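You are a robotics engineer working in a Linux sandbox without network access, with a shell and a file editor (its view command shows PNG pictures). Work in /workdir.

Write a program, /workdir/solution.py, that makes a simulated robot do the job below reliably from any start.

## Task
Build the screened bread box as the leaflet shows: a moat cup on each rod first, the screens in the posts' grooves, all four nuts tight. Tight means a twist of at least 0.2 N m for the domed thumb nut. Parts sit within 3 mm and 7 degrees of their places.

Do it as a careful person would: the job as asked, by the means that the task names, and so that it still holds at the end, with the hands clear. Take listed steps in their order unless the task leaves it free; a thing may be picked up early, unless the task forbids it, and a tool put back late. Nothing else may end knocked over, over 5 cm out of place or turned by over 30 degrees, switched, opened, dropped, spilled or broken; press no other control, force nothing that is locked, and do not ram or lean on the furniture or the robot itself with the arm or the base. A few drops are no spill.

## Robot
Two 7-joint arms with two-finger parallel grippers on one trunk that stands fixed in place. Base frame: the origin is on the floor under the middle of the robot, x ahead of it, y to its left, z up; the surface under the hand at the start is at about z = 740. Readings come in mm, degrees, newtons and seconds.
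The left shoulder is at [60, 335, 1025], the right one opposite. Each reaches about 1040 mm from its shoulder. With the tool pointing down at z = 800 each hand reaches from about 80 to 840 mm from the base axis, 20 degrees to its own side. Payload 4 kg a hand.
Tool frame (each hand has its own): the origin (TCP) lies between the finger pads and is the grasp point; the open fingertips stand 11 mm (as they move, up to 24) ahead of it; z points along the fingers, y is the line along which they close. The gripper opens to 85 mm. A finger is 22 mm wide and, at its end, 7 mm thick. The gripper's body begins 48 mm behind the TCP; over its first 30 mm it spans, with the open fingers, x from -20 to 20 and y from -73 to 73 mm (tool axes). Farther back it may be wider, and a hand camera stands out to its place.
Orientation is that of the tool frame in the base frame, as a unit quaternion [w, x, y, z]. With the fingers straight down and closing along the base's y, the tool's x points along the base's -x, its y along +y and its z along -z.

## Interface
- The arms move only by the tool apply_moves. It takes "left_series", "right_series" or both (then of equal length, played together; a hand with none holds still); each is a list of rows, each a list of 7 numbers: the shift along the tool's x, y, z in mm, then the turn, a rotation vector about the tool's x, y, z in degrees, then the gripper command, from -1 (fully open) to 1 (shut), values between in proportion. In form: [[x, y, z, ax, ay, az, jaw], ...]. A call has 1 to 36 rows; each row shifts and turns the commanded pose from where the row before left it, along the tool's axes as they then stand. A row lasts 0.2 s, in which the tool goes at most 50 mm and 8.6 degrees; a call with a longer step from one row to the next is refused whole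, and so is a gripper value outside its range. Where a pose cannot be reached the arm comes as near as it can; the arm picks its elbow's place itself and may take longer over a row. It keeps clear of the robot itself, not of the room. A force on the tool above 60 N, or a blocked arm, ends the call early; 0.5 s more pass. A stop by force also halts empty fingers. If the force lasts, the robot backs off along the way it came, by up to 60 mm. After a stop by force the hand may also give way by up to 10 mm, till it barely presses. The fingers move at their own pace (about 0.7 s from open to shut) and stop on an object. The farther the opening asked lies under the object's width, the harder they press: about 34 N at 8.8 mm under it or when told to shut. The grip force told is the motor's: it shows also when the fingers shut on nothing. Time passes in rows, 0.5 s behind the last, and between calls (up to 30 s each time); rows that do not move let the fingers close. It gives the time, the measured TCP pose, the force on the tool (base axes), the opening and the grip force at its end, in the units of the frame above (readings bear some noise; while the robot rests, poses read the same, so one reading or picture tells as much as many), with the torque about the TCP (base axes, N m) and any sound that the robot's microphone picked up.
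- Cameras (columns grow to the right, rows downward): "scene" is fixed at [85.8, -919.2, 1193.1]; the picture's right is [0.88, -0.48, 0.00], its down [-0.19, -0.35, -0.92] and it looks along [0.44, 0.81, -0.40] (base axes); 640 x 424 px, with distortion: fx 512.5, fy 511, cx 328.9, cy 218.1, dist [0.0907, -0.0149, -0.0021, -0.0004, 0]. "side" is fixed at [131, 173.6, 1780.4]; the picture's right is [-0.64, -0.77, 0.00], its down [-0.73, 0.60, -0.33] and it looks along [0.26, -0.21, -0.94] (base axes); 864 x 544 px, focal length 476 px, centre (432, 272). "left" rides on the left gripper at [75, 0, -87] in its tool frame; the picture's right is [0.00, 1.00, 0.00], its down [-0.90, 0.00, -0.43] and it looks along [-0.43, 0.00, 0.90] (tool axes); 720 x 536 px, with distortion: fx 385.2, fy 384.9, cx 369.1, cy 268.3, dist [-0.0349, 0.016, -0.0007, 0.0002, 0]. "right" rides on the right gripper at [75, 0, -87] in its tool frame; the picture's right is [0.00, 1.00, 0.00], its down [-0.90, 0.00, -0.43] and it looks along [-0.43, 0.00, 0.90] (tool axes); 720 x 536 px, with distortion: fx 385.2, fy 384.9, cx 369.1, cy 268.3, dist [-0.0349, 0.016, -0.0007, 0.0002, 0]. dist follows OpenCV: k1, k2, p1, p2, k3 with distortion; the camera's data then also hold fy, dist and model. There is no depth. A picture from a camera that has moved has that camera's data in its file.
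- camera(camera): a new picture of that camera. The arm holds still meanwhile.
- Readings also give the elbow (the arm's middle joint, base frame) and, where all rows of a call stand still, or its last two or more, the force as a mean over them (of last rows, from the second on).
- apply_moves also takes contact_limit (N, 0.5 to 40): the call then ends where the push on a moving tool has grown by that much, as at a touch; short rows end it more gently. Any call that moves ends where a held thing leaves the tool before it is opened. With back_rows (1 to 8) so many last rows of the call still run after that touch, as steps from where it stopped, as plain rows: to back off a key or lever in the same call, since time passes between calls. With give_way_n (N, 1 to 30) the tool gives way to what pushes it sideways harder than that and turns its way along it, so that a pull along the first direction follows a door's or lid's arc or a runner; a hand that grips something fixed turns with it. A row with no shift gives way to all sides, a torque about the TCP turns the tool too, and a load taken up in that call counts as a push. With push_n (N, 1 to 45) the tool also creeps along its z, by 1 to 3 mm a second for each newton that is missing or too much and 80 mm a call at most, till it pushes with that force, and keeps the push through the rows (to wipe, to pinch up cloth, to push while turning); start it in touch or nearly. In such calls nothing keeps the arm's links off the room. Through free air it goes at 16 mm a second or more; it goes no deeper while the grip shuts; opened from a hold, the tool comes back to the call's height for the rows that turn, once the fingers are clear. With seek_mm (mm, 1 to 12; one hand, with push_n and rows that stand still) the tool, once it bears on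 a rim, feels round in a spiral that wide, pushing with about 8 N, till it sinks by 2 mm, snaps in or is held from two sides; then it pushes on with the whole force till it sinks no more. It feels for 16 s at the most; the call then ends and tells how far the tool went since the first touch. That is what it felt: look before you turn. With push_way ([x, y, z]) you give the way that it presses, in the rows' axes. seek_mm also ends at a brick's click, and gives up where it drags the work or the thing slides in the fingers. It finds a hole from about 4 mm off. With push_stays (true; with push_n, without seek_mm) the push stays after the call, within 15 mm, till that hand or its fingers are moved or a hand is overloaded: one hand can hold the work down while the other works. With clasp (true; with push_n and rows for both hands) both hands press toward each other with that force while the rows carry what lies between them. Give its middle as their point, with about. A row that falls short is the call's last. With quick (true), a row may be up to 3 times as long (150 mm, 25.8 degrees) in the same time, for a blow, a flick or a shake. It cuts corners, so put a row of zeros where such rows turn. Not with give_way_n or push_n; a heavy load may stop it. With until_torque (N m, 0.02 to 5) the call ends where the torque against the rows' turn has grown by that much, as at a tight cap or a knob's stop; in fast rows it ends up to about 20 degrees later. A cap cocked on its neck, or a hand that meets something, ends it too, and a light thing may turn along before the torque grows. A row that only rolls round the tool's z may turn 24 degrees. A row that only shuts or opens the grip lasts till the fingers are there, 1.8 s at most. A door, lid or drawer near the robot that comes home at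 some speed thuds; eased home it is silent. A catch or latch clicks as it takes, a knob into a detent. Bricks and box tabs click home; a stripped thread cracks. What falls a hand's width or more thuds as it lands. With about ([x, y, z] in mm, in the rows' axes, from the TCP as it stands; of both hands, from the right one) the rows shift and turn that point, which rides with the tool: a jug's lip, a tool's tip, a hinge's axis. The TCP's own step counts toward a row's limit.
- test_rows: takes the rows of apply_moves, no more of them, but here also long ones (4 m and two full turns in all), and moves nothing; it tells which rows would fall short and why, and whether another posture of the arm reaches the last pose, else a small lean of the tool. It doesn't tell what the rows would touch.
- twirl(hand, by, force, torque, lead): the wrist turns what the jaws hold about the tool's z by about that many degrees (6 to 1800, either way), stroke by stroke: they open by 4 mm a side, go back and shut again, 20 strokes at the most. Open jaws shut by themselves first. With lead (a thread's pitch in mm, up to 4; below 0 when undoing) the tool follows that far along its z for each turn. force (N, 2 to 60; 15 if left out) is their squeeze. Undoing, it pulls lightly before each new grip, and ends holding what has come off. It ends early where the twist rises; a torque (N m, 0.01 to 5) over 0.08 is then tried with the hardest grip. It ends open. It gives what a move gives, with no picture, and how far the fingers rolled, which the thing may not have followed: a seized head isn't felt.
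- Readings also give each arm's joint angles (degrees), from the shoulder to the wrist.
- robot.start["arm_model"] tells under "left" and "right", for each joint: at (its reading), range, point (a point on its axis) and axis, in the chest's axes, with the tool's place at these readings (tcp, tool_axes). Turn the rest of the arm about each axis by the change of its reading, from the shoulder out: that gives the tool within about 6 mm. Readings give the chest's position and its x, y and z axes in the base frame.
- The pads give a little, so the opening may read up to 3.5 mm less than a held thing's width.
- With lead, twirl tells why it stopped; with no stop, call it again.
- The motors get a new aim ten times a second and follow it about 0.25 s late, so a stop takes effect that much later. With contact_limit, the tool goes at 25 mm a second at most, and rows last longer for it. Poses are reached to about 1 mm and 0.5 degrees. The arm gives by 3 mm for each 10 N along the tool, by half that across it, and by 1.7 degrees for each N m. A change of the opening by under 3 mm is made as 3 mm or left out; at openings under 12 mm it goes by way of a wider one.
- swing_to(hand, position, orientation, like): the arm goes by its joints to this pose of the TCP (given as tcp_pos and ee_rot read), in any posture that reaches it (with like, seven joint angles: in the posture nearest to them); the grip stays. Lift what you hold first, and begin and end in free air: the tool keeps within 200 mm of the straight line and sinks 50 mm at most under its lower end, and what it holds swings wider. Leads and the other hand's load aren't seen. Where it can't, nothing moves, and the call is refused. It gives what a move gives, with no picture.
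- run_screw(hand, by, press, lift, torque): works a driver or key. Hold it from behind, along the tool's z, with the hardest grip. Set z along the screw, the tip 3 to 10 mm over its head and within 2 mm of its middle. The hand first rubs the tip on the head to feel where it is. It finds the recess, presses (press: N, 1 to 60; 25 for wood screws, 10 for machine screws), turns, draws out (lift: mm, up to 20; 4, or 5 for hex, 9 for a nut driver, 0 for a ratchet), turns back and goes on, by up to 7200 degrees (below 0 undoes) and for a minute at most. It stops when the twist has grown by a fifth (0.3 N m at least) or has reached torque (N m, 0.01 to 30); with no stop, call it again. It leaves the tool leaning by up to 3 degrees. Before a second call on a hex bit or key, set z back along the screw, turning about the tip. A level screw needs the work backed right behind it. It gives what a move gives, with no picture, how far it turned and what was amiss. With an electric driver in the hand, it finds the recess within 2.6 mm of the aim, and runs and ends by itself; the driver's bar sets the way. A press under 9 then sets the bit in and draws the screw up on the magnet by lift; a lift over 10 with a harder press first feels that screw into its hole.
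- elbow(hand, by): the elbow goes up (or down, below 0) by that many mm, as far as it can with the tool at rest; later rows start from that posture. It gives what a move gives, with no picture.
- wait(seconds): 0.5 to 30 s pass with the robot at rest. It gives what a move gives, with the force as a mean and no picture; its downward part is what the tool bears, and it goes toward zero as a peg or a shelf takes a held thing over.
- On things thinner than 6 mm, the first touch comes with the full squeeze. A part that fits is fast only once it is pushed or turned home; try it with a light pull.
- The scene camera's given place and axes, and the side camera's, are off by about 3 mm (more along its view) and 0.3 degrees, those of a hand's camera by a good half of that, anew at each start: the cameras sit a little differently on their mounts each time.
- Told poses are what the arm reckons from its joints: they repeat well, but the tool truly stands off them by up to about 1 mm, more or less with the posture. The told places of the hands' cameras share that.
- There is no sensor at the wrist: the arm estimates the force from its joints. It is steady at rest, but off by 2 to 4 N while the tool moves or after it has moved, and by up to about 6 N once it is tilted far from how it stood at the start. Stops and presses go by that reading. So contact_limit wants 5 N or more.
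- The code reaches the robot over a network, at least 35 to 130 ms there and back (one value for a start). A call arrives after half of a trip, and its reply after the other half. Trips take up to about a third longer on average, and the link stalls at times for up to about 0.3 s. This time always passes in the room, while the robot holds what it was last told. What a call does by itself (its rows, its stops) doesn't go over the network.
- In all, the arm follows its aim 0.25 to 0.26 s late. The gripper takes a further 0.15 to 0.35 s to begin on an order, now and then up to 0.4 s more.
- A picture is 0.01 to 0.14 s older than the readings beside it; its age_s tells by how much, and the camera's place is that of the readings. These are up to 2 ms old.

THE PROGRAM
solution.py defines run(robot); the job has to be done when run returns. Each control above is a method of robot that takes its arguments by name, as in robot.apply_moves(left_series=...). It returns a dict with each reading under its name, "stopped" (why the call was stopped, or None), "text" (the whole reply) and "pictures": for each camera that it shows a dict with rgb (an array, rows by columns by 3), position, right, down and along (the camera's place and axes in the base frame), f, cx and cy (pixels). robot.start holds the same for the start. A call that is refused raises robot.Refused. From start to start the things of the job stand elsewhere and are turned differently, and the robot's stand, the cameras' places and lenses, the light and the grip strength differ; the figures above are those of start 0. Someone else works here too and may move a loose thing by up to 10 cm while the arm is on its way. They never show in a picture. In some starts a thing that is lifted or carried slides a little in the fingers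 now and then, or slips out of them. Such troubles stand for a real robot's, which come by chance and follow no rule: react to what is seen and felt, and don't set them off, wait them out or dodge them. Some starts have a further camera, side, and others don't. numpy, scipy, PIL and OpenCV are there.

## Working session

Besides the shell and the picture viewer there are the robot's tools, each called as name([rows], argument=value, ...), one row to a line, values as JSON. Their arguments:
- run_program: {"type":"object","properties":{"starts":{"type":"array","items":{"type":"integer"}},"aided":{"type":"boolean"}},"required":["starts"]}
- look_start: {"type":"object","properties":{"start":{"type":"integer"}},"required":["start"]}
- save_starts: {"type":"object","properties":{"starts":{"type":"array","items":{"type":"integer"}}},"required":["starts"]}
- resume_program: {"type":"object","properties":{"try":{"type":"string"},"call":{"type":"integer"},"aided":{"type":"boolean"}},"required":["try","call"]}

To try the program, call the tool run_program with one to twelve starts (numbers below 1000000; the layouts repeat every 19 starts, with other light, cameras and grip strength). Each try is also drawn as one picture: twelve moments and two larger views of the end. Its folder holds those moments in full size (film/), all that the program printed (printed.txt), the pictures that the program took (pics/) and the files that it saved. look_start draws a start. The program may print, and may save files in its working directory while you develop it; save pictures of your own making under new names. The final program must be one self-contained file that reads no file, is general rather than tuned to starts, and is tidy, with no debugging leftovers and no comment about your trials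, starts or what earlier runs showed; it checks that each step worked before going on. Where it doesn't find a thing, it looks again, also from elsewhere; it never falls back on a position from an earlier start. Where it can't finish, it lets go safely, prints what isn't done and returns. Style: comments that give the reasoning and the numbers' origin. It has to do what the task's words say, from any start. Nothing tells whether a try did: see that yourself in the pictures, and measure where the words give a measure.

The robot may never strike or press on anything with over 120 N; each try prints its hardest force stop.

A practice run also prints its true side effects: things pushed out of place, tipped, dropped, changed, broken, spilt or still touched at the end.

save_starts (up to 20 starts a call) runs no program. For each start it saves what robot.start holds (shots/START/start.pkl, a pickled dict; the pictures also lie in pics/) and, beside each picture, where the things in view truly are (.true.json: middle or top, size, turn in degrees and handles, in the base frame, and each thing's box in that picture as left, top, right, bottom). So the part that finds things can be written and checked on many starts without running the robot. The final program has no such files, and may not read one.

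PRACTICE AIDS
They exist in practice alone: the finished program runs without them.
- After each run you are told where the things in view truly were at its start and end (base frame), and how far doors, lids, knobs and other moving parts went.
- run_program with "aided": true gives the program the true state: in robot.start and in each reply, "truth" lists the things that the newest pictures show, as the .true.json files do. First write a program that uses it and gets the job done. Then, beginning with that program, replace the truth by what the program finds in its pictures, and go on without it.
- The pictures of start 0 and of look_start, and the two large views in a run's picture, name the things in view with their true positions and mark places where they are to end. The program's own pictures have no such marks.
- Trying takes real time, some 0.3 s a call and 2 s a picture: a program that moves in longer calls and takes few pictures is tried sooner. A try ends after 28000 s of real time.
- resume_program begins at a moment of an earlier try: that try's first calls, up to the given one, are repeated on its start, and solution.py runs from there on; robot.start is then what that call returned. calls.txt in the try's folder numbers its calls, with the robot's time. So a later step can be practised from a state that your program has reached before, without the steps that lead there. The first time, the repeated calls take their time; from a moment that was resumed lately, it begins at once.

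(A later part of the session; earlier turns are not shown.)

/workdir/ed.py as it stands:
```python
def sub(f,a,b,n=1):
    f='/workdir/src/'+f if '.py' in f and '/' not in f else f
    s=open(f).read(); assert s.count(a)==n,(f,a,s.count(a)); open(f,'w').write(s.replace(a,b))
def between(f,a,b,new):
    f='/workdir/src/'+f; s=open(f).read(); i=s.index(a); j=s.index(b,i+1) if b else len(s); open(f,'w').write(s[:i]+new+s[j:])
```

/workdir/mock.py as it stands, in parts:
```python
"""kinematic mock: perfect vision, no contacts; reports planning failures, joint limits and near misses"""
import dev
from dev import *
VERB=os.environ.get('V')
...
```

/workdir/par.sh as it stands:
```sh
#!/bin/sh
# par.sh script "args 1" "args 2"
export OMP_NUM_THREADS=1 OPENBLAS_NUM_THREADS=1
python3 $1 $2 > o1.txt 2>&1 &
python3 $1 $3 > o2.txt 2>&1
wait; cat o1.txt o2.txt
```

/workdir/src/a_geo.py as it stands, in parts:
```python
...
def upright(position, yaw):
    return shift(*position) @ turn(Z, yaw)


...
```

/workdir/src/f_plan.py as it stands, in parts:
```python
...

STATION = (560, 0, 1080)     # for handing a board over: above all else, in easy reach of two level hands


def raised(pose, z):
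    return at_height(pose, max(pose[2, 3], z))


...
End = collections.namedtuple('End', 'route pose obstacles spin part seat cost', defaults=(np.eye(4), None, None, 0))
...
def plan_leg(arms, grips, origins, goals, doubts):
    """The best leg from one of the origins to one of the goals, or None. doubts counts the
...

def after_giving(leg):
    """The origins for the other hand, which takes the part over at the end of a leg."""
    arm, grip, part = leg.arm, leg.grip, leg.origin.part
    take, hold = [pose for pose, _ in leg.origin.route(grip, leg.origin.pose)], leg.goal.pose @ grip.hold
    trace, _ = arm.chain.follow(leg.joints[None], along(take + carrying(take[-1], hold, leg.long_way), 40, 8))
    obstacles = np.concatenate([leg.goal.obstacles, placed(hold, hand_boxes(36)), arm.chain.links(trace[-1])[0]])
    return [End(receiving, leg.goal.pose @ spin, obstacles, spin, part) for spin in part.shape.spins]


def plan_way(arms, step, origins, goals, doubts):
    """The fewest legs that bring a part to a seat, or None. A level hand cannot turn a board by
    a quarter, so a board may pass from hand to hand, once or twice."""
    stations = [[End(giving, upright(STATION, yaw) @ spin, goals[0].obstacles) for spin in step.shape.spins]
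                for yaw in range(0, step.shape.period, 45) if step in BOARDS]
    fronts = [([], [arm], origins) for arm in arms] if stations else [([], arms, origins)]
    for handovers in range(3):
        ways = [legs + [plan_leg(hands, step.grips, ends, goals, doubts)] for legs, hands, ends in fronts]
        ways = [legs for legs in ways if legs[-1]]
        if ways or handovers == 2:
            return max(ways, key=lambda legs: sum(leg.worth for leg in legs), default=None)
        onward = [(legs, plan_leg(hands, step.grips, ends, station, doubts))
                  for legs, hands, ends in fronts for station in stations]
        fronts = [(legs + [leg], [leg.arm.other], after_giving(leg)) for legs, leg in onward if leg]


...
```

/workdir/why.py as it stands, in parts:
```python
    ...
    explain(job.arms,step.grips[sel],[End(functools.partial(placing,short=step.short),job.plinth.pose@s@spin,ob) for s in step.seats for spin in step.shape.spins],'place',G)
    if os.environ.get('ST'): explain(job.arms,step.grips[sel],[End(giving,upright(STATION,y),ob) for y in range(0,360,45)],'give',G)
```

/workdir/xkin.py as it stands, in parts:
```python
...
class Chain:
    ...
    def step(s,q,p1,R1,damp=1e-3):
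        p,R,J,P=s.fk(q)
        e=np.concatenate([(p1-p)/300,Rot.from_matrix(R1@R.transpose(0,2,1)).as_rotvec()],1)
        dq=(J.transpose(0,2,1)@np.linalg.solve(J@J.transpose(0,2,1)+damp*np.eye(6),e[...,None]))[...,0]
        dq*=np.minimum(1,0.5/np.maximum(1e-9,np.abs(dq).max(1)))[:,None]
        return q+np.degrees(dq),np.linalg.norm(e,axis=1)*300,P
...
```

```bash
cd /workdir && python3 - <<'E'
from ed import *
f='f_plan.py'
between(f,"STATION = ","def raised","")
sub(f,"""    stations = [[End(giving, upright(STATION, yaw) @ spin, goals[0].obstacles) for spin in step.shape.spins]
""","""    stations = [[End(giving, station(yaw) @ spin, goals[0].obstacles) for spin in step.shape.spins]
""")
sub(f,"""        onward = [(legs, plan_leg(hands, step.grips, ends, station, doubts))
                  for legs, hands, ends in fronts for station in stations]""","""        onward = [(legs, plan_leg(hands, step.grips, ends, meeting, doubts))
                  for legs, hands, ends in fronts for meeting in stations]""")
sub(f,"def after_giving(leg):",'''def station(yaw):
    """Where a board is handed over: above all else, and far enough out for the two wrists, which
    are nearer to the shoulders when the hands meet at a right angle than when they face each other."""
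    return upright((760 if yaw % 90 else 600, 0, 1140), yaw)


def after_giving(leg):''')
sub(f,"planning\n\ndef raised","planning\n\ndef raised")
E
sed -i 's/upright(STATION,y)/station(y)/' why.py; sh par.sh mock.py "4 10 16 1 3 5 9 15 17" "7 14 2 6 8 11 12 18"
```

```text
4 t=2075 cpu=68 floorNone:l-13 over:r0 over:l-2 roofNone:r-11 over:l-6 strok0:r0 strok2:l4 strok1:l0 strok3:r2
10 t=2036 cpu=64 floorNone:l-12 over:r-1 over:l-6 roofNone:r-13 over:l-9 strok0:l0 strok2:l0 strok1:l0 strok3:l2
16 t=2090 cpu=67 cupNone:r-17 floorNone:l-6 over:r-1 over:l2 roofNone:r-14 over:l-7 strok0:r0 strok2:r2 strok1:r0 strok3:r2
1 t=2001 cpu=49 cupNone:l-20 floor0:l-8 roof0:r-19 strok0:r0 strok2:l0 strok1:r0 strok3:r0
3 t=1949 cpu=48 floor0:l-5 roof0:r-26 strok0:r2 strok2:l0 strok1:r0 strok3:l2
5 t=1999 cpu=54 cupNone:l-18 floor0:l-11 roof0:r-20 strok0:r0 strok2:l0 strok1:r0 strok3:l0
9 t=1982 cpu=51 floor0:l-8 roof0:r-20 strok0:r0 strok2:l0 strok1:r0 strok3:l0
15 t=1999 cpu=50 floor0:l-27 roof0:r-21 strok0:r0 strok2:l0 strok1:r0 strok3:l0
17 t=1996 cpu=48 floor0:l-11 roof0:r-13 strok0:r2 strok2:l0 strok1:r0 strok3:l2
7 t=1962 cpu=67 floorNone:l-19 over:r1 over:l5 roofNone:r-13 over:l-7 strok0:r0 strok2:l2 strok1:l0 strok3:r2 [short0 l swing gap40 arm8 ease15]
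14 t=1906 cpu=57 cupNone:r-22 floorNone:l-13 over:r-4 !!there is no way for a roof to its seat [ 566. -350.] strok0:r0 strok2:r2 strok1:l0 strok3:r0
2 t=1974 cpu=50 floor0:l-13 roof0:r-16 strok0:r0 strok2:l0 strok1:r0 strok3:l0
6 t=1975 cpu=48 floor0:l-9 roof0:r-19 strok0:r0 strok2:l0 strok1:r0 strok3:l2
8 t=1907 cpu=46 floor0:l-6 roof0:r-19 strok0:r2 strok2:l0 strok1:r0 strok3:l2
11 t=1803 cpu=46 cupNone:l-19 nutNone:l-5 floor0:l-15 !!there is no way for a fallen post to its seat [ 315. -121.] !!there is no way for a fallen post to its seat [ 352. -184.] !!there is no way for a fallen post to its seat [ 356. -272.] !!there is no way for a fallen post to its seat [0. 0.] roof0:r-16 strok0:r0 strok2:l0 strok1:r0 strok3:l0
12 t=1773 cpu=57 !!there is no way for a floor board to its seat [716. 251.] postNone:r-4 !!there is no way for a long screen to its seat [542. 262.] roof0:r-32 strok0:r4 strok2:l0 strok1:r0 strok3:l4
18 t=1932 cpu=56 !!there is no way for a cup to its seat [ 288. -377.] floorNone:l-15 over:r5 over:l-7 roof0:r-27 strok0:r0 strok2:l0 strok1:r0 strok3:l0
```

```bash
cd /workdir && G=-8 python3 why.py FLOORS 12 | cut -c1-150; GR='slice(0,None,3)' G=-8 python3 why.py ROOFS 14| cut -c1-150; G=-8 python3 why.py LONG_SCREENS 12| cut -c1-150
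```

```text
layout 12 [660.72  -1.17] -90
   take g0 [716. 251.] yaw-92 dir-92 cam[ 1. -0.] gap 6 l:s21 e-99/-inf p40 - 
   take g1 [716. 251.] yaw-92 dir-92 cam[ 1. -0.] gap 6 l:s25 e-99/-inf p40 - 
   take g2 [716. 251.] yaw-92 dir-92 cam[ 1. -0.] gap 6 l:s17 e-24/-inf p40 - 
   take g3 [716. 251.] yaw-92 dir-92 cam[-1.  0.] gap 6 l:s21 e-99/-inf p40 - 
   take g4 [716. 251.] yaw-92 dir-92 cam[-1.  0.] gap 6 l:s25 e-99/-inf p40 - 
   take g5 [716. 251.] yaw-92 dir-92 cam[-1.  0.] gap 6 l:s17 e-24/-inf p40 - 
   place g0 [661.  -1.] yaw-90 dir-90 cam[1. 0.] gap 6 l:s0 e39/38 p40 - 
   place g0 [661.  -1.] yaw90 dir90 cam[-1. -0.] gap -6 - r:s0 e26/-inf p40 [ 697. -249.  773.]
   place g1 [661.  -1.] yaw-90 dir-90 cam[1. 0.] gap 6 l:s0 e36/34 p40 - 
   place g2 [661.  -1.] yaw90 dir90 cam[-1. -0.] gap -6 - r:s0 e22/19 p40 [ 697. -249.  773.]
   place g3 [661.  -1.] yaw90 dir90 cam[1. 0.] gap -6 - r:s0 e39/-inf p40 [ 697. -249.  773.]
   place g4 [661.  -1.] yaw-90 dir-90 cam[-1. -0.] gap -1 l:s0 e22/22 p40 - [576. 267. 798.]
   place g5 [661.  -1.] yaw90 dir90 cam[1. 0.] gap -6 - r:s0 e36/34 p40 [ 697. -249.  773.]
   place g6 [661.  -1.] yaw-90 dir0 cam[-0.  1.] gap 7 l:s5 e26/-inf p40 r:s5 e25/-inf p40 
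   place g7 [661.  -1.] yaw-90 dir0 cam[-0.  1.] gap 12 l:s8 e21/-inf p40 r:s2 e31/-inf p40 
   place g8 [661.  -1.] yaw-90 dir0 cam[-0.  1.] gap 7 l:s3 e32/31 p40 r:s9 e20/-inf p40 
   place g9 [661.  -1.] yaw-90 dir0 cam[ 0. -1.] gap 7 l:s5 e26/-inf p40 r:s5 e26/-inf p40 
   place g10 [661.  -1.] yaw-90 dir0 cam[ 0. -1.] gap 12 l:s8 e21/-inf p40 r:s2 e31/30 p40 
   place g11 [661.  -1.] yaw-90 dir0 cam[ 0. -1.] gap 7 l:s3 e31/-inf p40 r:s9 e20/-inf p40 
layout 14 [556.   -52.74] 166
   take g4 [ 566. -350.] yaw-77 dir103 cam[-1.  -0.2] gap 6 - r:s26 e-99/-inf p40 
   take g5 [ 566. -350.] yaw-77 dir103 cam[1.  0.2] gap 6 - r:s26 e-99/-inf p40 
   place g2 [556. -53.] yaw166 dir-104 cam[ 1.  -0.2] gap 5 l:s1 e40/-inf p40 - 
   place g3 [556. -53.] yaw166 dir-104 cam[-1.   0.2] gap 5 l:s1 e31/-inf p40 - 
   place g6 [556. -53.] yaw166 dir76 cam[-1.   0.2] gap 5 - r:s0 e34/-inf p40 
   place g7 [556. -53.] yaw166 dir76 cam[ 1.  -0.2] gap 5 - r:s0 e34/-inf p40 
layout 12 [660.72  -1.17] -90
   take g0 [542. 262.] yaw97 dir8 cam[ 0.1 -1. ] gap 12 l:s8 e33/33 p40 - 
   take g0 [542. 262.] yaw-83 dir8 cam[-0.1  1. ] gap 12 l:s8 e34/30 p40 - 
   take g0 [576. 267.] yaw97 dir14 cam[ 0.1 -1. ] gap 12 l:s7 e33/30 p40 - 
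   take g0 [576. 267.] yaw-83 dir14 cam[-0.1  1. ] gap 12 l:s7 e34/30 p40 - 
   take g1 [542. 262.] yaw97 dir97 cam[ 0.1 -0.9] gap 5 l:s9 e30/30 p40 r:s23 e-26/-inf p40 
   take g1 [542. 262.] yaw-83 dir-82 cam[-0.1  0.9] gap 5 l:s6 e41/31 p40 - 
   take g1 [576. 267.] yaw97 dir96 cam[ 0.1 -0.9] gap 5 l:s8 e27/27 p40 r:s28 e-99/-inf p40 
   take g1 [576. 267.] yaw-83 dir-81 cam[-0.1  0.9] gap 5 l:s5 e41/30 p40 - 
   take g2 [542. 262.] yaw97 dir-82 cam[ 0.1 -0.9] gap 5 l:s6 e40/40 p40 - 
   take g2 [542. 262.] yaw-83 dir97 cam[-0.1  0.9] gap 5 l:s9 e29/29 p40 r:s23 e-26/-inf p40 
   take g2 [576. 267.] yaw97 dir-81 cam[ 0.1 -0.9] gap 5 l:s5 e41/40 p40 - 
   take g2 [576. 267.] yaw-83 dir96 cam[-0.1  0.9] gap 5 l:s8 e27/27 p40 r:s28 e-99/-inf p40 
   take g3 [542. 262.] yaw97 dir-82 cam[ 0.1 -0.7] gap 0 l:s4 e47/46 p40 - [576. 267. 798.]
   take g3 [542. 262.] yaw-83 dir97 cam[-0.1  0.7] gap 0 l:s11 e22/22 p40 r:s5 e45/44 p40 [576. 267. 798.]
   take g3 [576. 267.] yaw97 dir-82 cam[ 0.1 -0.7] gap 0 l:s3 e50/50 p40 - [542. 262. 798.]
   take g3 [576. 267.] yaw-83 dir97 cam[-0.1  0.7] gap 0 l:s10 e20/20 p40 r:s9 e33/31 p40 [542. 262. 798.]
   place g0 [731.  -1.] yaw-90 dir177 cam[-0.  1.] gap 20 l:s30 e-99/-inf p40 r:s29 e-99/-inf p40 
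   place g0 [731.  -1.] yaw90 dir177 cam[ 0. -1.] gap 20 l:s30 e-99/-inf p40 r:s29 e-99/-inf p40 
   place g0 [591.  -1.] yaw-90 dir177 cam[-0.  1.] gap 20 l:s13 e17/17 p40 r:s13 e18/18 p40 
   place g0 [591.  -1.] yaw90 dir177 cam[ 0. -1.] gap 20 l:s13 e17/17 p40 r:s13 e18/18 p40 
   place g1 [731.  -1.] yaw-90 dir-90 cam[-0.   0.9] gap 20 l:s18 e-99/-inf p40 - 
   place g1 [731.  -1.] yaw90 dir90 cam[-0.  -0.9] gap 20 - r:s18 e-99/-inf p40 
   place g1 [591.  -1.] yaw-90 dir-90 cam[-0.   0.9] gap 20 l:s1 e39/30 p40 r:s29 e-99/-inf p40 
   place g1 [591.  -1.] yaw90 dir90 cam[-0.  -0.9] gap 20 l:s29 e-99/-inf p40 r:s1 e39/30 p40 
   place g2 [731.  -1.] yaw-90 dir90 cam[0.  0.9] gap 20 - r:s18 e-99/-inf p40 
   place g2 [731.  -1.] yaw90 dir-90 cam[ 0.  -0.9] gap 20 l:s18 e-99/-inf p40 - 
   place g2 [591.  -1.] yaw-90 dir90 cam[0.  0.9] gap 20 l:s29 e-99/-inf p40 r:s1 e39/38 p40 
   place g2 [591.  -1.] yaw90 dir-90 cam[ 0.  -0.9] gap 20 l:s1 e39/38 p40 r:s29 e-99/-inf p40 
   place g3 [731.  -1.] yaw-90 dir90 cam[0.  0.7] gap 0 - r:s9 e22/22 p40 [731. -91. 839.]
   place g3 [731.  -1.] yaw90 dir-90 cam[ 0.  -0.7] gap 0 l:s9 e21/21 p40 - [731.  89. 839.]
   place g3 [591.  -1.] yaw-90 dir90 cam[0.  0.7] gap 0 - r:s0 e58/54 p40 [591. -91. 839.]
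   place g3 [591.  -1.] yaw90 dir-90 cam[ 0.  -0.7] gap 0 l:s0 e58/54 p40 - [591.  89. 839.]
```

```bash
cd /workdir; ls; wc -l src/*.py; cat mk.sh
```

```text
base.py
brief.sh
calib.py
cand.py
crop.py
dev.py
ed.py
exp
fits.pkl
kin_test.py
layouts.png
lib_dev.py
maps.py
mk.sh
mock.py
mont.py
nutfit.py
nuts.pkl
nuts.py
o1.txt
o2.txt
par.sh
pics
postchk.py
rec.py
redo.py
runs
shots
show.py
solution.py
src
src_025
start0
stn.py
t.py
t2.py
track.py
track2.py
truths.txt
v1.png
v2.png
w1.pkl
w2.pkl
weak.py
why.py
why2.py
worlds.py
xkin.py
xstart.py
  156 src/a_geo.py
  128 src/b_shapes.py
  234 src/c_arm.py
  344 src/d_sight.py
   94 src/e_steps.py
  229 src/f_plan.py
  571 src/g_job.py
 1756 total
cat src/*.py "$@" rec.py > solution.py
```

```bash
cd /workdir; cat src/a_geo.py src/b_shapes.py src/c_arm.py
```

```text
"""Builds the screened bread box: cups, floor, posts, screens, roof, nuts.

Lengths are in mm and angles in degrees, in the base frame unless a comment says otherwise.
Every part goes the same way: find it, plan grip and path, look again from close by, take it,
line it up with its seat as both hand cameras see it, feel it down, let go, and look at the result.
"""
import collections
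import functools
import itertools

import cv2
import numpy as np
from scipy.linalg import block_diag
from scipy.spatial.transform import Rotation

X, Y, Z = np.eye(3)


class Trouble(Exception):
    """A step did not work out; the text says what was seen or felt."""


# ------------------------------------------------------------------ poses (4 x 4 matrices)

def shift(x=0.0, y=0.0, z=0.0):
    pose = np.eye(4)
    pose[:3, 3] = x, y, z
    return pose


def turn(axis, degrees=1.0):
    """The rotation by the rotation vector axis * degrees."""
    pose = np.eye(4)
    pose[:3, :3] = Rotation.from_rotvec(np.radians(np.multiply(axis, degrees))).as_matrix()
    return pose


def frame(origin, x, z):
    """The pose at origin whose z axis is z and whose x axis is as near to x as can be."""
    z = unit(z)
    y = unit(np.cross(z, x))
    pose = shift(*origin)
    pose[:3, :3] = np.column_stack([np.cross(y, z), y, z])
    return pose


def unit(v):
    return v / np.maximum(np.linalg.norm(v, axis=-1, keepdims=True), 1e-9)


def inv(pose):
    return np.linalg.inv(pose)


def moved(pose, points):
    return points @ pose[:3, :3].T + pose[:3, 3]


def upright(position, yaw):
    return shift(*position) @ turn(Z, yaw)


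def downward(yaw, lean=0.0):
    """The tool pointing down, then leaning so that it points toward the bearing yaw.
    With a lean above 0 the hand camera is on the low side."""
    return turn(Z, yaw) @ turn(Y, 180 - lean)


def yaw_of(pose):
    return np.degrees(np.arctan2(pose[1, 0], pose[0, 0]))


def tilt_of(pose):
    return np.degrees(np.arccos(np.clip(pose[2, 2], -1, 1)))


def wrap(angle, period=360):
    return (angle + period / 2) % period - period / 2


def at_height(pose, z):
    return shift(z=z - pose[2, 3]) @ pose


def difference(pose, other):
    """The shift and the rotation vector (base axes) that lead from other to pose."""
    spin = Rotation.from_matrix(pose[:3, :3] @ other[:3, :3].T).as_rotvec(degrees=True)
    return np.r_[pose[:3, 3] - other[:3, 3], spin]


def nudged(pose, change):
    """The reverse of difference: pose, shifted and turned about its own origin."""
    result = turn(change[3:]) @ pose
    result[:3, 3] = pose[:3, 3] + change[:3]
    return result


def steps(start, end, mm, degrees):
    """Poses on the straight way from start to end, at most mm and degrees apart."""
    change = difference(end, start)
    count = int(max(np.linalg.norm(change[:3]) / mm, np.linalg.norm(change[3:]) / degrees)) + 1
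    return [nudged(start, change * k / count) for k in range(1, count + 1)]


# ------------------------------------------------------------------ boxes
# A box is a 5 x 3 array: its middle, its three axes and its half sizes.

def box(x, y, z):
    """The box that spans the given ranges; a single number stands for plus and minus it."""
    ranges = np.array([(-r, r) if np.isscalar(r) else r for r in (x, y, z)], float)
    return np.vstack([ranges.mean(1), np.eye(3), abs(ranges[:, 1] - ranges[:, 0]) / 2])


def beam(a, b, half_width, half_depth):
    """The box along the line from a to b."""
    a, b = np.asarray(a, float), np.asarray(b, float)
    along = unit(b - a)
    across = unit(np.cross(along, np.cross(X + 1e-3 * Y, along)))
    size = np.broadcast_arrays(half_width, half_depth, np.linalg.norm(b - a, axis=-1) / 2)
    return np.stack([(a + b) / 2, across, np.cross(along, across), along, np.stack(size, -1)], -2)


def placed(poses, boxes):
    """The boxes carried to a pose, or to each of many."""
    poses, boxes = np.asarray(poses)[..., None, :, :], np.asarray(boxes)
    result = boxes @ np.swapaxes(poses[..., :3, :3], -1, -2)
    result[..., 0, :] += poses[..., :3, 3]
    result[..., 4, :] = boxes[:, 4]
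    return result


def clearance(moving, fixed, cap=40.0):
    """For each set of boxes in moving, the least gap to a fixed box (separating axis test)."""
    flat = moving.reshape(-1, 5, 3)
    local = np.einsum('kij,nkj->nki', fixed[:, 1:4], flat[:, None, 0] - fixed[:, 0])
    apart = np.linalg.norm(np.maximum(abs(local) - fixed[:, 4], 0), axis=2)
    i, k = np.nonzero(apart - np.linalg.norm(flat[:, 4], axis=1)[:, None] < cap)
    a, b = flat[i], fixed[k]
    crossed = np.cross(a[:, 1:4, None], b[:, None, 1:4]).reshape(-1, 9, 3)
    axes = np.concatenate([a[:, 1:4], b[:, 1:4], unit(crossed)], 1)
    gap = abs(axes @ (a[:, 0] - b[:, 0])[..., None])
    for each in a, b:
        gap -= abs(axes @ each[:, 1:4].transpose(0, 2, 1)) @ each[:, 4, :, None]
    least = np.full(len(flat), cap)
    np.minimum.at(least, i, gap.max((1, 2), initial=-cap))
    return least.reshape(moving.shape[:-2]).min(-1)


def hidden(eye, points, boxes):
    """Which points have a box between themselves and the eye. The boxes count as a little
    smaller than they are, so that none hides the edges on its own near side."""
    start = np.einsum('kij,kj->ki', boxes[:, 1:4], eye - boxes[:, 0])
    way = np.einsum('kij,nj->nki', boxes[:, 1:4], points - eye) + 1e-9
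    half = np.copysign(np.maximum(boxes[:, 4] - 0.15, 0), way)
    enter, leave = ((-half - start) / way).max(2), ((half - start) / way).min(2)
    return ((enter < leave) & (enter < 1) & (leave > 0.1)).any(1)


# ------------------------------------------------------------------ the kit
# Sizes were measured in hand camera pictures. A part's origin is the middle of its underside.

TABLE = 740.0
ROD_TIP, PLINTH_TOP = 181.0, 16.0                       # over the table
RODS = np.array([(90.0, 70), (90, -70), (-90, -70), (-90, 70)])
PITCH = 1.0                                              # of the rods' thread
SIDE_BY_SIDE = turn(X, 90)                               # lays a prism's axis along y


def rectangle(x, y):
    return np.array([(x, y), (-x, y), (-x, -y), (x, -y)], float)


def circle(radius, middle=(0, 0)):
    count = 12 if radius < 5 else 32
    angles = np.arange(count) * 2 * np.pi / count
    return middle + radius / np.cos(np.pi / count) * np.column_stack([np.cos(angles), np.sin(angles)])


def prism(outline, low, high, parts='top foot sides', pose=np.eye(4), spacing=2.5):
    """Samples along the edges of an upright prism; a hole has its outline clockwise.
    A sample is a 5 x 3 array: the point, the edge's direction, the normals of the two faces that
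    meet there, and flags (an edge of a round side shows only as its contour; the top outline)."""
    corners = np.column_stack([outline, np.zeros(len(outline))])
    ahead = np.roll(corners, -1, 0)
    normals = np.cross(unit(ahead - corners), Z)
    edges = []
    for a, b, normal, before in zip(corners, ahead, normals, np.roll(normals, 1, 0)):
        if 'top' in parts:
            edges.append((a + high * Z, b + high * Z, Z, normal, (0, 1, 0)))
        if 'foot' in parts:
            edges.append((a + low * Z, b + low * Z, -Z, normal, (0, 0, 0)))
        if 'sides' in parts:
            edges.append((a + low * Z, a + high * Z, before, normal, (before @ normal > 0.5, 0, 0)))
    samples = []
    for a, b, one, other, flags in edges:
        count = max(round(np.linalg.norm(b - a) / spacing), 1)
        samples += [(a + (b - a) * (k + 0.5) / count, unit(b - a), one, other, flags) for k in range(count)]
    return placed(pose, np.array(samples, float))


def star(outer, inner, points):
    """A star outline with notches on the y axis."""
    angles = np.pi / 2 + np.arange(2 * points) * np.pi / points
    return np.tile([inner, outer], points)[:, None] * np.column_stack([np.cos(angles), np.sin(angles)])


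def dome(radius, low, high):
    """Samples like those of a prism, for the contour of half an ellipsoid."""
    def at(longitude, latitude):
        ball = moved(turn(Z, longitude) @ turn(Y, -latitude), X)
        return ball * (radius, radius, high - low) + low * Z, unit(ball / (radius, radius, high - low))

    samples = []
    for a, b in itertools.product(range(0, 360, 12), range(8, 88, 16)):
        for p, q in (6, 0), (0, 8):          # the edges toward the next facet round, and the next one up
            run = at(a + p + q, b + q + p)[0] - at(a + p - q, b + q - p)[0]
            samples.append((at(a + p, b + q)[0], unit(run), at(a, b)[1], at(a + 2 * p, b + 2 * q)[1], (1, 0, 0)))
    return np.array(samples, float)


def disc_boxes(radius, heights):
    """Boxes that together make the octagon inside a cylinder."""
    bar = box(radius * np.cos(np.pi / 8), radius * np.sin(np.pi / 8), heights)[None]
    return [placed(turn(Z, 45 * k), bar)[0] for k in range(4)]


def holes(height):
    return [prism(circle(3.8, rod)[::-1], 0, height, 'top') for rod in RODS]


class Shape:
    """A kind of thing: the edges to measure it by, boxes for what it hides and blocks, and the
    turn about its z axis after which it looks the same (0 for a round thing). It is first
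    spotted by a patch of colour: (colour, half length, half width, height) of a top face.
    chance is the share of its edges that a wrong guess may match; right ones match twice that."""

    def __init__(self, name, period, patch, edges, boxes, chance=0.27):
        self.name, self.period, self.patch, self.chance = name, period, patch, chance
        self.edges, self.boxes = np.concatenate(edges), np.array(boxes)
        self.height = (self.boxes[:, 0, 2] + self.boxes[:, 4, 2]).max()
        self.round = period < 90         # it fits its seat however it is turned
        self.spins = [turn(Z, angle) for angle in range(0, 360, period or 15)]


def screen_shape(name, half):
    window = shift(z=51.7) @ SIDE_BY_SIDE
    return Shape(name, 180, ('pine', half, 3, 104),
                 [prism(rectangle(half, 3), 0, 104, spacing=4),
                  prism(rectangle(half - 10.6, 41.6)[::-1], -3, 3, 'top foot', window, 6)],
                 [box(half, 3, (0, 104))])


PLINTH = Shape('plinth', 180, ('wood', 118, 98, PLINTH_TOP),
               [prism(rectangle(117.5, 97.5), 1.2, 15.3, 'top foot', spacing=6)]
               + [prism(circle(2.8, rod), PLINTH_TOP, 180.5, 'top sides', spacing=5) for rod in RODS],
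               [box(117.5, 97.5, (1.2, 15.3))]
               + [box((x - 2, x + 2), (y - 2, y + 2), (PLINTH_TOP, ROD_TIP)) for x, y in RODS])
CUP = Shape('cup', 0, ('teal', 23, 23, 16),
            [prism(circle(22.75), 0, 16.5), prism(circle(20)[::-1], 0, 16.5, 'top'),
             prism(circle(7.85), 4, 32.2, 'top sides'), prism(circle(3.5)[::-1], 0, 32.2, 'top')],
            disc_boxes(22.7, (0, 16.5)) + disc_boxes(7.8, (0, 32)))
FLOOR = Shape('floor board', 180, ('wood', 105, 85, 12),
              [prism(rectangle(105, 85), 0.1, 12.7, 'top foot', spacing=6),
               prism(rectangle(101.5, 81.5)[::-1], 8, 12.7, 'top', spacing=6)] + holes(8),
              [box(105, 85, (0, 8))] + [box(105, (s * 81.5, s * 85), (8, 12.7)) for s in (1, -1)]
              + [box((s * 101.5, s * 105), 85, (8, 12.7)) for s in (1, -1)])
POST = Shape('post', 360, ('wood', 11, 11, 105),     # its grooves face its +x and +y
             [prism(np.array([(-11, -11), (11, -11), (11, -3.7), (6, -3.7), (6, 3.7), (11, 3.7), (11, 11),
                              (3.7, 11), (3.7, 6), (-3.7, 6), (-3.7, 11), (-11, 11)]), 0, 105),
              prism(circle(3.75)[::-1], 0, 105, 'top')],
             [box((-11, 6), (-11, 6), (0, 105)), box((3.7, 11), (3.7, 11), (0, 105)),
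              box(11, (-11, -3.7), (0, 105)), box((-11, -3.7), 11, (0, 105))], chance=0.33)
FALLEN_POST = Shape('fallen post', 180, ('wood', 52, 11, 22),
                    [prism(rectangle(52.5, 11), 0, 22, spacing=3)], [box(52.5, 11, (0, 22))], chance=0.33)
LONG_SCREEN, SHORT_SCREEN = screen_shape('long screen', 83), screen_shape('short screen', 63)
ROOF = Shape('roof', 360, ('wood', 61, 46, 14),   # the hatch's knob lies toward its -y
             [prism(rectangle(105.3, 85.3), 0, 8, 'top foot', spacing=6),
              prism(rectangle(60.8, 45.8), 8, 14, 'top', spacing=6),
              prism(circle(7.1, (0, -28)), 14, 32, 'top')] + holes(8),
             [box(105, 85, (0, 8)), box(61, (-46, 54), (8, 14)), box(5, (-33, -23), (14, 32))])
NUT = Shape('nut', 36, ('brass', 12.5, 12.5, 14),
            [prism(star(13, 11.8, 10), 4.8, 13.8, spacing=2), prism(circle(8.4), 0, 4.8, 'foot sides'),
             dome(11.4, 13.8, 19.5)],
            disc_boxes(12.2, (4.8, 13.8)) + disc_boxes(8.4, (0, 17)), chance=0.17)


# ------------------------------------------------------------------ the robot

CAMERA = frame((75, 0, -87), Y, np.array([-0.4309, 0, 0.9024]))   # in the tool frame, as told
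HOME = np.array([-25.0, 12, 0, 80, 0, 88, 0])   # joints: hand high, drawn in, off to its own side
SHUT, FULL_OPENING = 0.0, 85.0
TOOL_SPREAD = np.diag([0.6] * 3 + [0.08] * 3)     # told: poses are off by up to about 1 mm
MOUNT_SPREAD = np.diag([2.0] * 3 + [0.25] * 3)    # told: a good half of 3 mm and 0.3 degrees
TRUNK, NECK = box((-200, 110), 230, (0, 1000)), box((-150, 50), 50, (1000, 1800))


def fingertip(opening):
    """How far the fingertips stand ahead of the TCP. They swing on 57 mm links: the told
    11 mm when open, 24 mm when nearly shut."""
    return np.sqrt(57 ** 2 - (opening / 2 - 5.4) ** 2) - 32.7


def finger_boxes(opening):
    tip, half = fingertip(opening), opening / 2
    boxes = []
    for s in 1, -1:
        boxes += [box(11, (s * half, s * (half + 7)), (tip - 37, tip)),
                  box(11, (s * half, s * (half + 12)), (tip - 37, tip - 8))]
    return np.array(boxes)


def linkage_boxes(opening):
    """Knuckles and finger links: told sizes, and outlines measured in pictures of the hand."""
    tip, half, knuckle = fingertip(opening), opening / 2, 63 + opening / 8.5
    boxes = [box(20, knuckle, (-78, -56)), box(20, knuckle - 8, (-56, -48))]
    for s in 1, -1:
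        boxes += [box(19, (s * (half + 1), s * (half + 22)), (tip - 56, tip - 37)),
                  beam((0, s * (half + 22), tip - 45), (0, s * (knuckle - 6), -55), 14, 8)]
    return np.array(boxes)


BODY = np.array([box(38, 38, (-170, -78)), box(44, 44, (-350, -170)),               # gripper, wrist
                 box((62, 106), 16, (-115, -76)), box((38, 75), 16, (-128, -98)),   # camera, bracket
                 box((-53, -28), 18, (-120, -78)), box((0, 85), 45, (-170, -133))])  # plug, housing


def hand_boxes(opening):
    return np.concatenate([finger_boxes(opening), linkage_boxes(opening), BODY])


class Chain:
    """The joints of one arm, reckoned for many postures at once."""

    def __init__(self, model, chest):
        self.at = np.array(model['at'], float)
        self.range = np.array(model['range'], float)
        self.points = moved(chest, np.array(model['point'], float))
        self.axes = unit(np.array(model['axis'], float)) @ chest[:3, :3].T
        x, _, z = np.array(model['tool_axes'], float)
        self.tool = chest @ frame(model['tcp'], x, z)

    def forward(self, joints):
        """The tool's poses, and the points and axes of the joints."""
        angles = np.radians(joints - self.at)[:, :, None, None]
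        pose = np.tile(np.eye(4), (len(joints), 1, 1))
        points, axes = np.empty((2, len(joints), 7, 3))
        for k, (point, axis) in enumerate(zip(self.points, self.axes)):
            points[:, k] = pose[:, :3, :3] @ point + pose[:, :3, 3]
            axes[:, k] = pose[:, :3, :3] @ axis
            cross = np.cross(np.eye(3), axis)
            pose[:, :3, :3] = pose[:, :3, :3] @ (np.eye(3) + np.sin(angles[:, k]) * cross
                                                 + (1 - np.cos(angles[:, k])) * (cross @ cross))
            pose[:, :3, 3] = points[:, k] - pose[:, :3, :3] @ point
        return pose @ self.tool, points, axes

    def toward(self, joints, goal, damping=1e-3):
        """One least-motion step toward the goal, which is how the arm's own controller moves,
        and the miss before it (mm; a radian counts as 300 mm)."""
        pose, points, axes = self.forward(joints)
        spin = Rotation.from_matrix(goal[:3, :3] @ pose[:, :3, :3].transpose(0, 2, 1)).as_rotvec()
        miss = np.concatenate([(goal[:3, 3] - pose[:, :3, 3]) / 300, spin], 1)
        columns = np.concatenate([np.cross(axes, pose[:, None, :3, 3] - points) / 300, axes], 2)
        square = columns.transpose(0, 2, 1) @ columns + damping * np.eye(6)
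        step = (columns @ np.linalg.solve(square, miss[..., None]))[..., 0]
        step /= np.maximum(1, 2 * abs(step).max(1, keepdims=True))
        return joints + np.degrees(step), 300 * np.linalg.norm(miss, axis=1)

    def ease(self, joints):
        """Degrees left to the nearest joint limit, or to the upright upper arm, near which
        the shoulder would have to spin."""
        room = np.minimum(joints - self.range[:, 0], self.range[:, 1] - joints).min(-1)
        return np.minimum(room, joints[..., 1] + 3)

    def postures(self, goal):
        """A spread of postures for a pose, with shoulder and wrist bent the same way as at
        home, so that a swing between any two needs no flip."""
        low, high = (-100, 10, -130, 60, -90, 40, -170), (70, 80, 130, 110, 90, 100, 170)
        joints = np.random.default_rng(0).uniform(low, high, (70, 7))
        for damping in [3e-2] * 10 + [1e-4] * 10:
            joints, miss = self.toward(joints, goal, damping)
        joints = wrap(joints)
        return joints[(miss < 1) & (self.ease(joints) > 3) & (joints[:, 5] > 0) & (abs(joints[:, 0]) < 125)]

    def follow(self, joints, poses):
        """The postures that the arm would pass along the poses, and the least ease on the way."""
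        trace, ease = [], self.ease(joints)
        for goal in poses:
            for _ in range(3):
                joints, miss = self.toward(joints, goal)
            ease = np.minimum(ease, np.where(miss < 2, self.ease(joints), -miss))
            trace.append(joints)
        return np.array(trace), ease

    def links(self, joints):
        """Forearm and upper arm (its outer two thirds) as boxes 90 mm thick."""
        _, points, _ = self.forward(joints)
        shoulder, elbow, wrist = points[:, 1], points[:, 3], points[:, 5]
        return np.stack([beam(elbow, wrist, 45, 45), beam((2 * shoulder + elbow) / 3, elbow, 45, 45)], 1)


class Arm:
    """One arm: its readings, its moves and its camera."""

    def __init__(self, robot, name, state):
        self.robot, self.name, self.state = robot, name, state
        x, _, z = np.array(state['chest axes'], float)
        self.chain = Chain(state['arm_model'][name], frame(state['chest position'], x, z))
        self.side = 1 if name == 'left' else -1
        self.aim = self.pose             # where the present command holds the tool, on average
        self.opening = self.width        # the commanded opening
        self.link = self.last_seen = Link(self.pose, TOOL_SPREAD)   # the true pose, as pictures tell it
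        self.mount = Link(CAMERA, MOUNT_SPREAD)
        self.other = None
        # The room that the parked arm takes, with 30 mm to spare.
        self.parked = np.concatenate([placed(self.chain.forward(HOME[None])[0][0], hand_boxes(FULL_OPENING)),
                                      self.chain.links(HOME[None])[0]])
        self.parked[:, 4] += 30

    @property
    def pose(self):
        w, x, y, z = self.state[self.name + '_ee_rot']
        pose = shift(*self.state[self.name + '_tcp_pos'])
        pose[:3, :3] = Rotation.from_quat([x, y, z, w]).as_matrix()
        return pose

    @property
    def joints(self):
        return np.array(self.state[self.name + '_joint angles'], float)

    @property
    def width(self):
        return min(self.state[self.name + '_width'], FULL_OPENING)

    def boxes(self):
        return np.concatenate([placed(self.link.pose, hand_boxes(self.width)),
                               self.chain.links(self.joints[None])[0]])

    def holds(self, width):
        """Whether something that thick is between the shut fingers; the pads give a little."""
        return self.opening == SHUT and -3.5 < self.width - width < 2.5

    def call(self, control, **arguments):
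        before, reply = self.pose, getattr(self.robot, control)(**arguments)
        self.state.update(reply)
        self.link = Link(self.link.pose @ inv(before) @ self.pose, TOOL_SPREAD)
        return reply['stopped']

    def look(self):
        picture = self.robot.camera(camera=self.name)['pictures'][self.name]
        # The camera's place is told more finely than the tool's.
        told, last = frame(picture['position'], picture['right'], picture['along']) @ inv(CAMERA), self.last_seen
        self.link = self.last_seen = Link(told, TOOL_SPREAD)
        if np.linalg.norm(difference(told, last.expected)) < 40:     # near by, it is off by the same
            self.link.pose = last.pose @ inv(last.expected) @ told
        return Shot(picture, self)

    def aim_for(self, pose):
        """What to command so that the tool truly comes to a pose near by."""
        return self.pose @ inv(self.link.pose) @ pose

    def move(self, *goals, opening=None, mm=40, degrees=8, **limits):
        """Goes straight from goal to goal. Returns why it stopped early, or None."""
        if opening is not None:
            self.opening = opening
        poses = [self.aim]
        for goal in goals:
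            poses += steps(poses[-1], goal, mm, degrees)
        rows = [[*map(float, difference(inv(a) @ b, np.eye(4))), 1 - 2 * float(self.opening) / FULL_OPENING]
                for a, b in zip(poses, poses[1:])]
        for first in range(0, len(rows), 36):
            stopped = self.call('apply_moves', **{self.name + '_series': rows[first:first + 36]}, **limits)
            if stopped:
                self.aim = self.pose
                if 'line' in stopped:    # the commanded pose stays on the rows' line
                    fine = [p for a, b in zip(poses, poses[1:]) for p in steps(a, b, 0.2, 0.2)]
                    self.aim = min(fine, key=lambda p: np.linalg.norm(difference(p, self.aim)))
                return stopped
        # Each move ends about 0.4 mm off at random; a miss well beyond that is there to stay.
        miss = difference(self.pose, poses[-1])
        self.aim = nudged(poses[-1], miss * np.where(abs(miss) > 1.3, 1, 0.3))
        return None

    def go(self, *goals, **options):
        """A move through free air, which has to arrive."""
        stopped = self.move(*goals, **options)
        miss = difference(self.pose, goals[-1])
        if stopped or np.linalg.norm(miss[:3]) > 6 or np.linalg.norm(miss[3:]) > 3:
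            raise Trouble(f'the {self.name} hand did not arrive: {stopped or miss.round(1)}')

    def follow(self, route, force):
        """Goes slowly along a route close to things. A touch of that force is trouble."""
        for pose, opening in route:
            self.go(pose, opening=opening, mm=8, degrees=2, contact_limit=force)

    def grip(self, opening):
        self.move(self.aim, opening=opening)

    def feel(self):
        """Feels round on a rim for the hole, and pushes down into it."""
        self.call('apply_moves', **{self.name + '_series': [[0, 0, 0, 0, 0, 0, 1]] * 3},
                  push_n=8, seek_mm=3, push_way=(-self.pose[2, :3]).tolist())
        self.aim = self.pose

    def swing(self, joints):
        """Goes by the joints to a posture; in two halves where the whole swing is refused."""
        goal = self.chain.forward(joints[None])[0][0]
        x, y, z, w = map(float, Rotation.from_matrix(goal[:3, :3]).as_quat())
        try:
            stopped = self.call('swing_to', hand=self.name, position=goal[:3, 3].tolist(),
                                orientation=[w, x, y, z], like=joints.tolist())
        except self.robot.Refused as refusal:
            if abs(joints - self.joints).max() < 25:
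                raise Trouble(f'the {self.name} arm cannot swing: {refusal}')
            self.swing((self.joints + joints) / 2)
            return self.swing(joints)
        self.aim = self.pose if stopped else goal
        if stopped:
            raise Trouble(f'the {self.name} arm was stopped in a swing: {stopped}')
```

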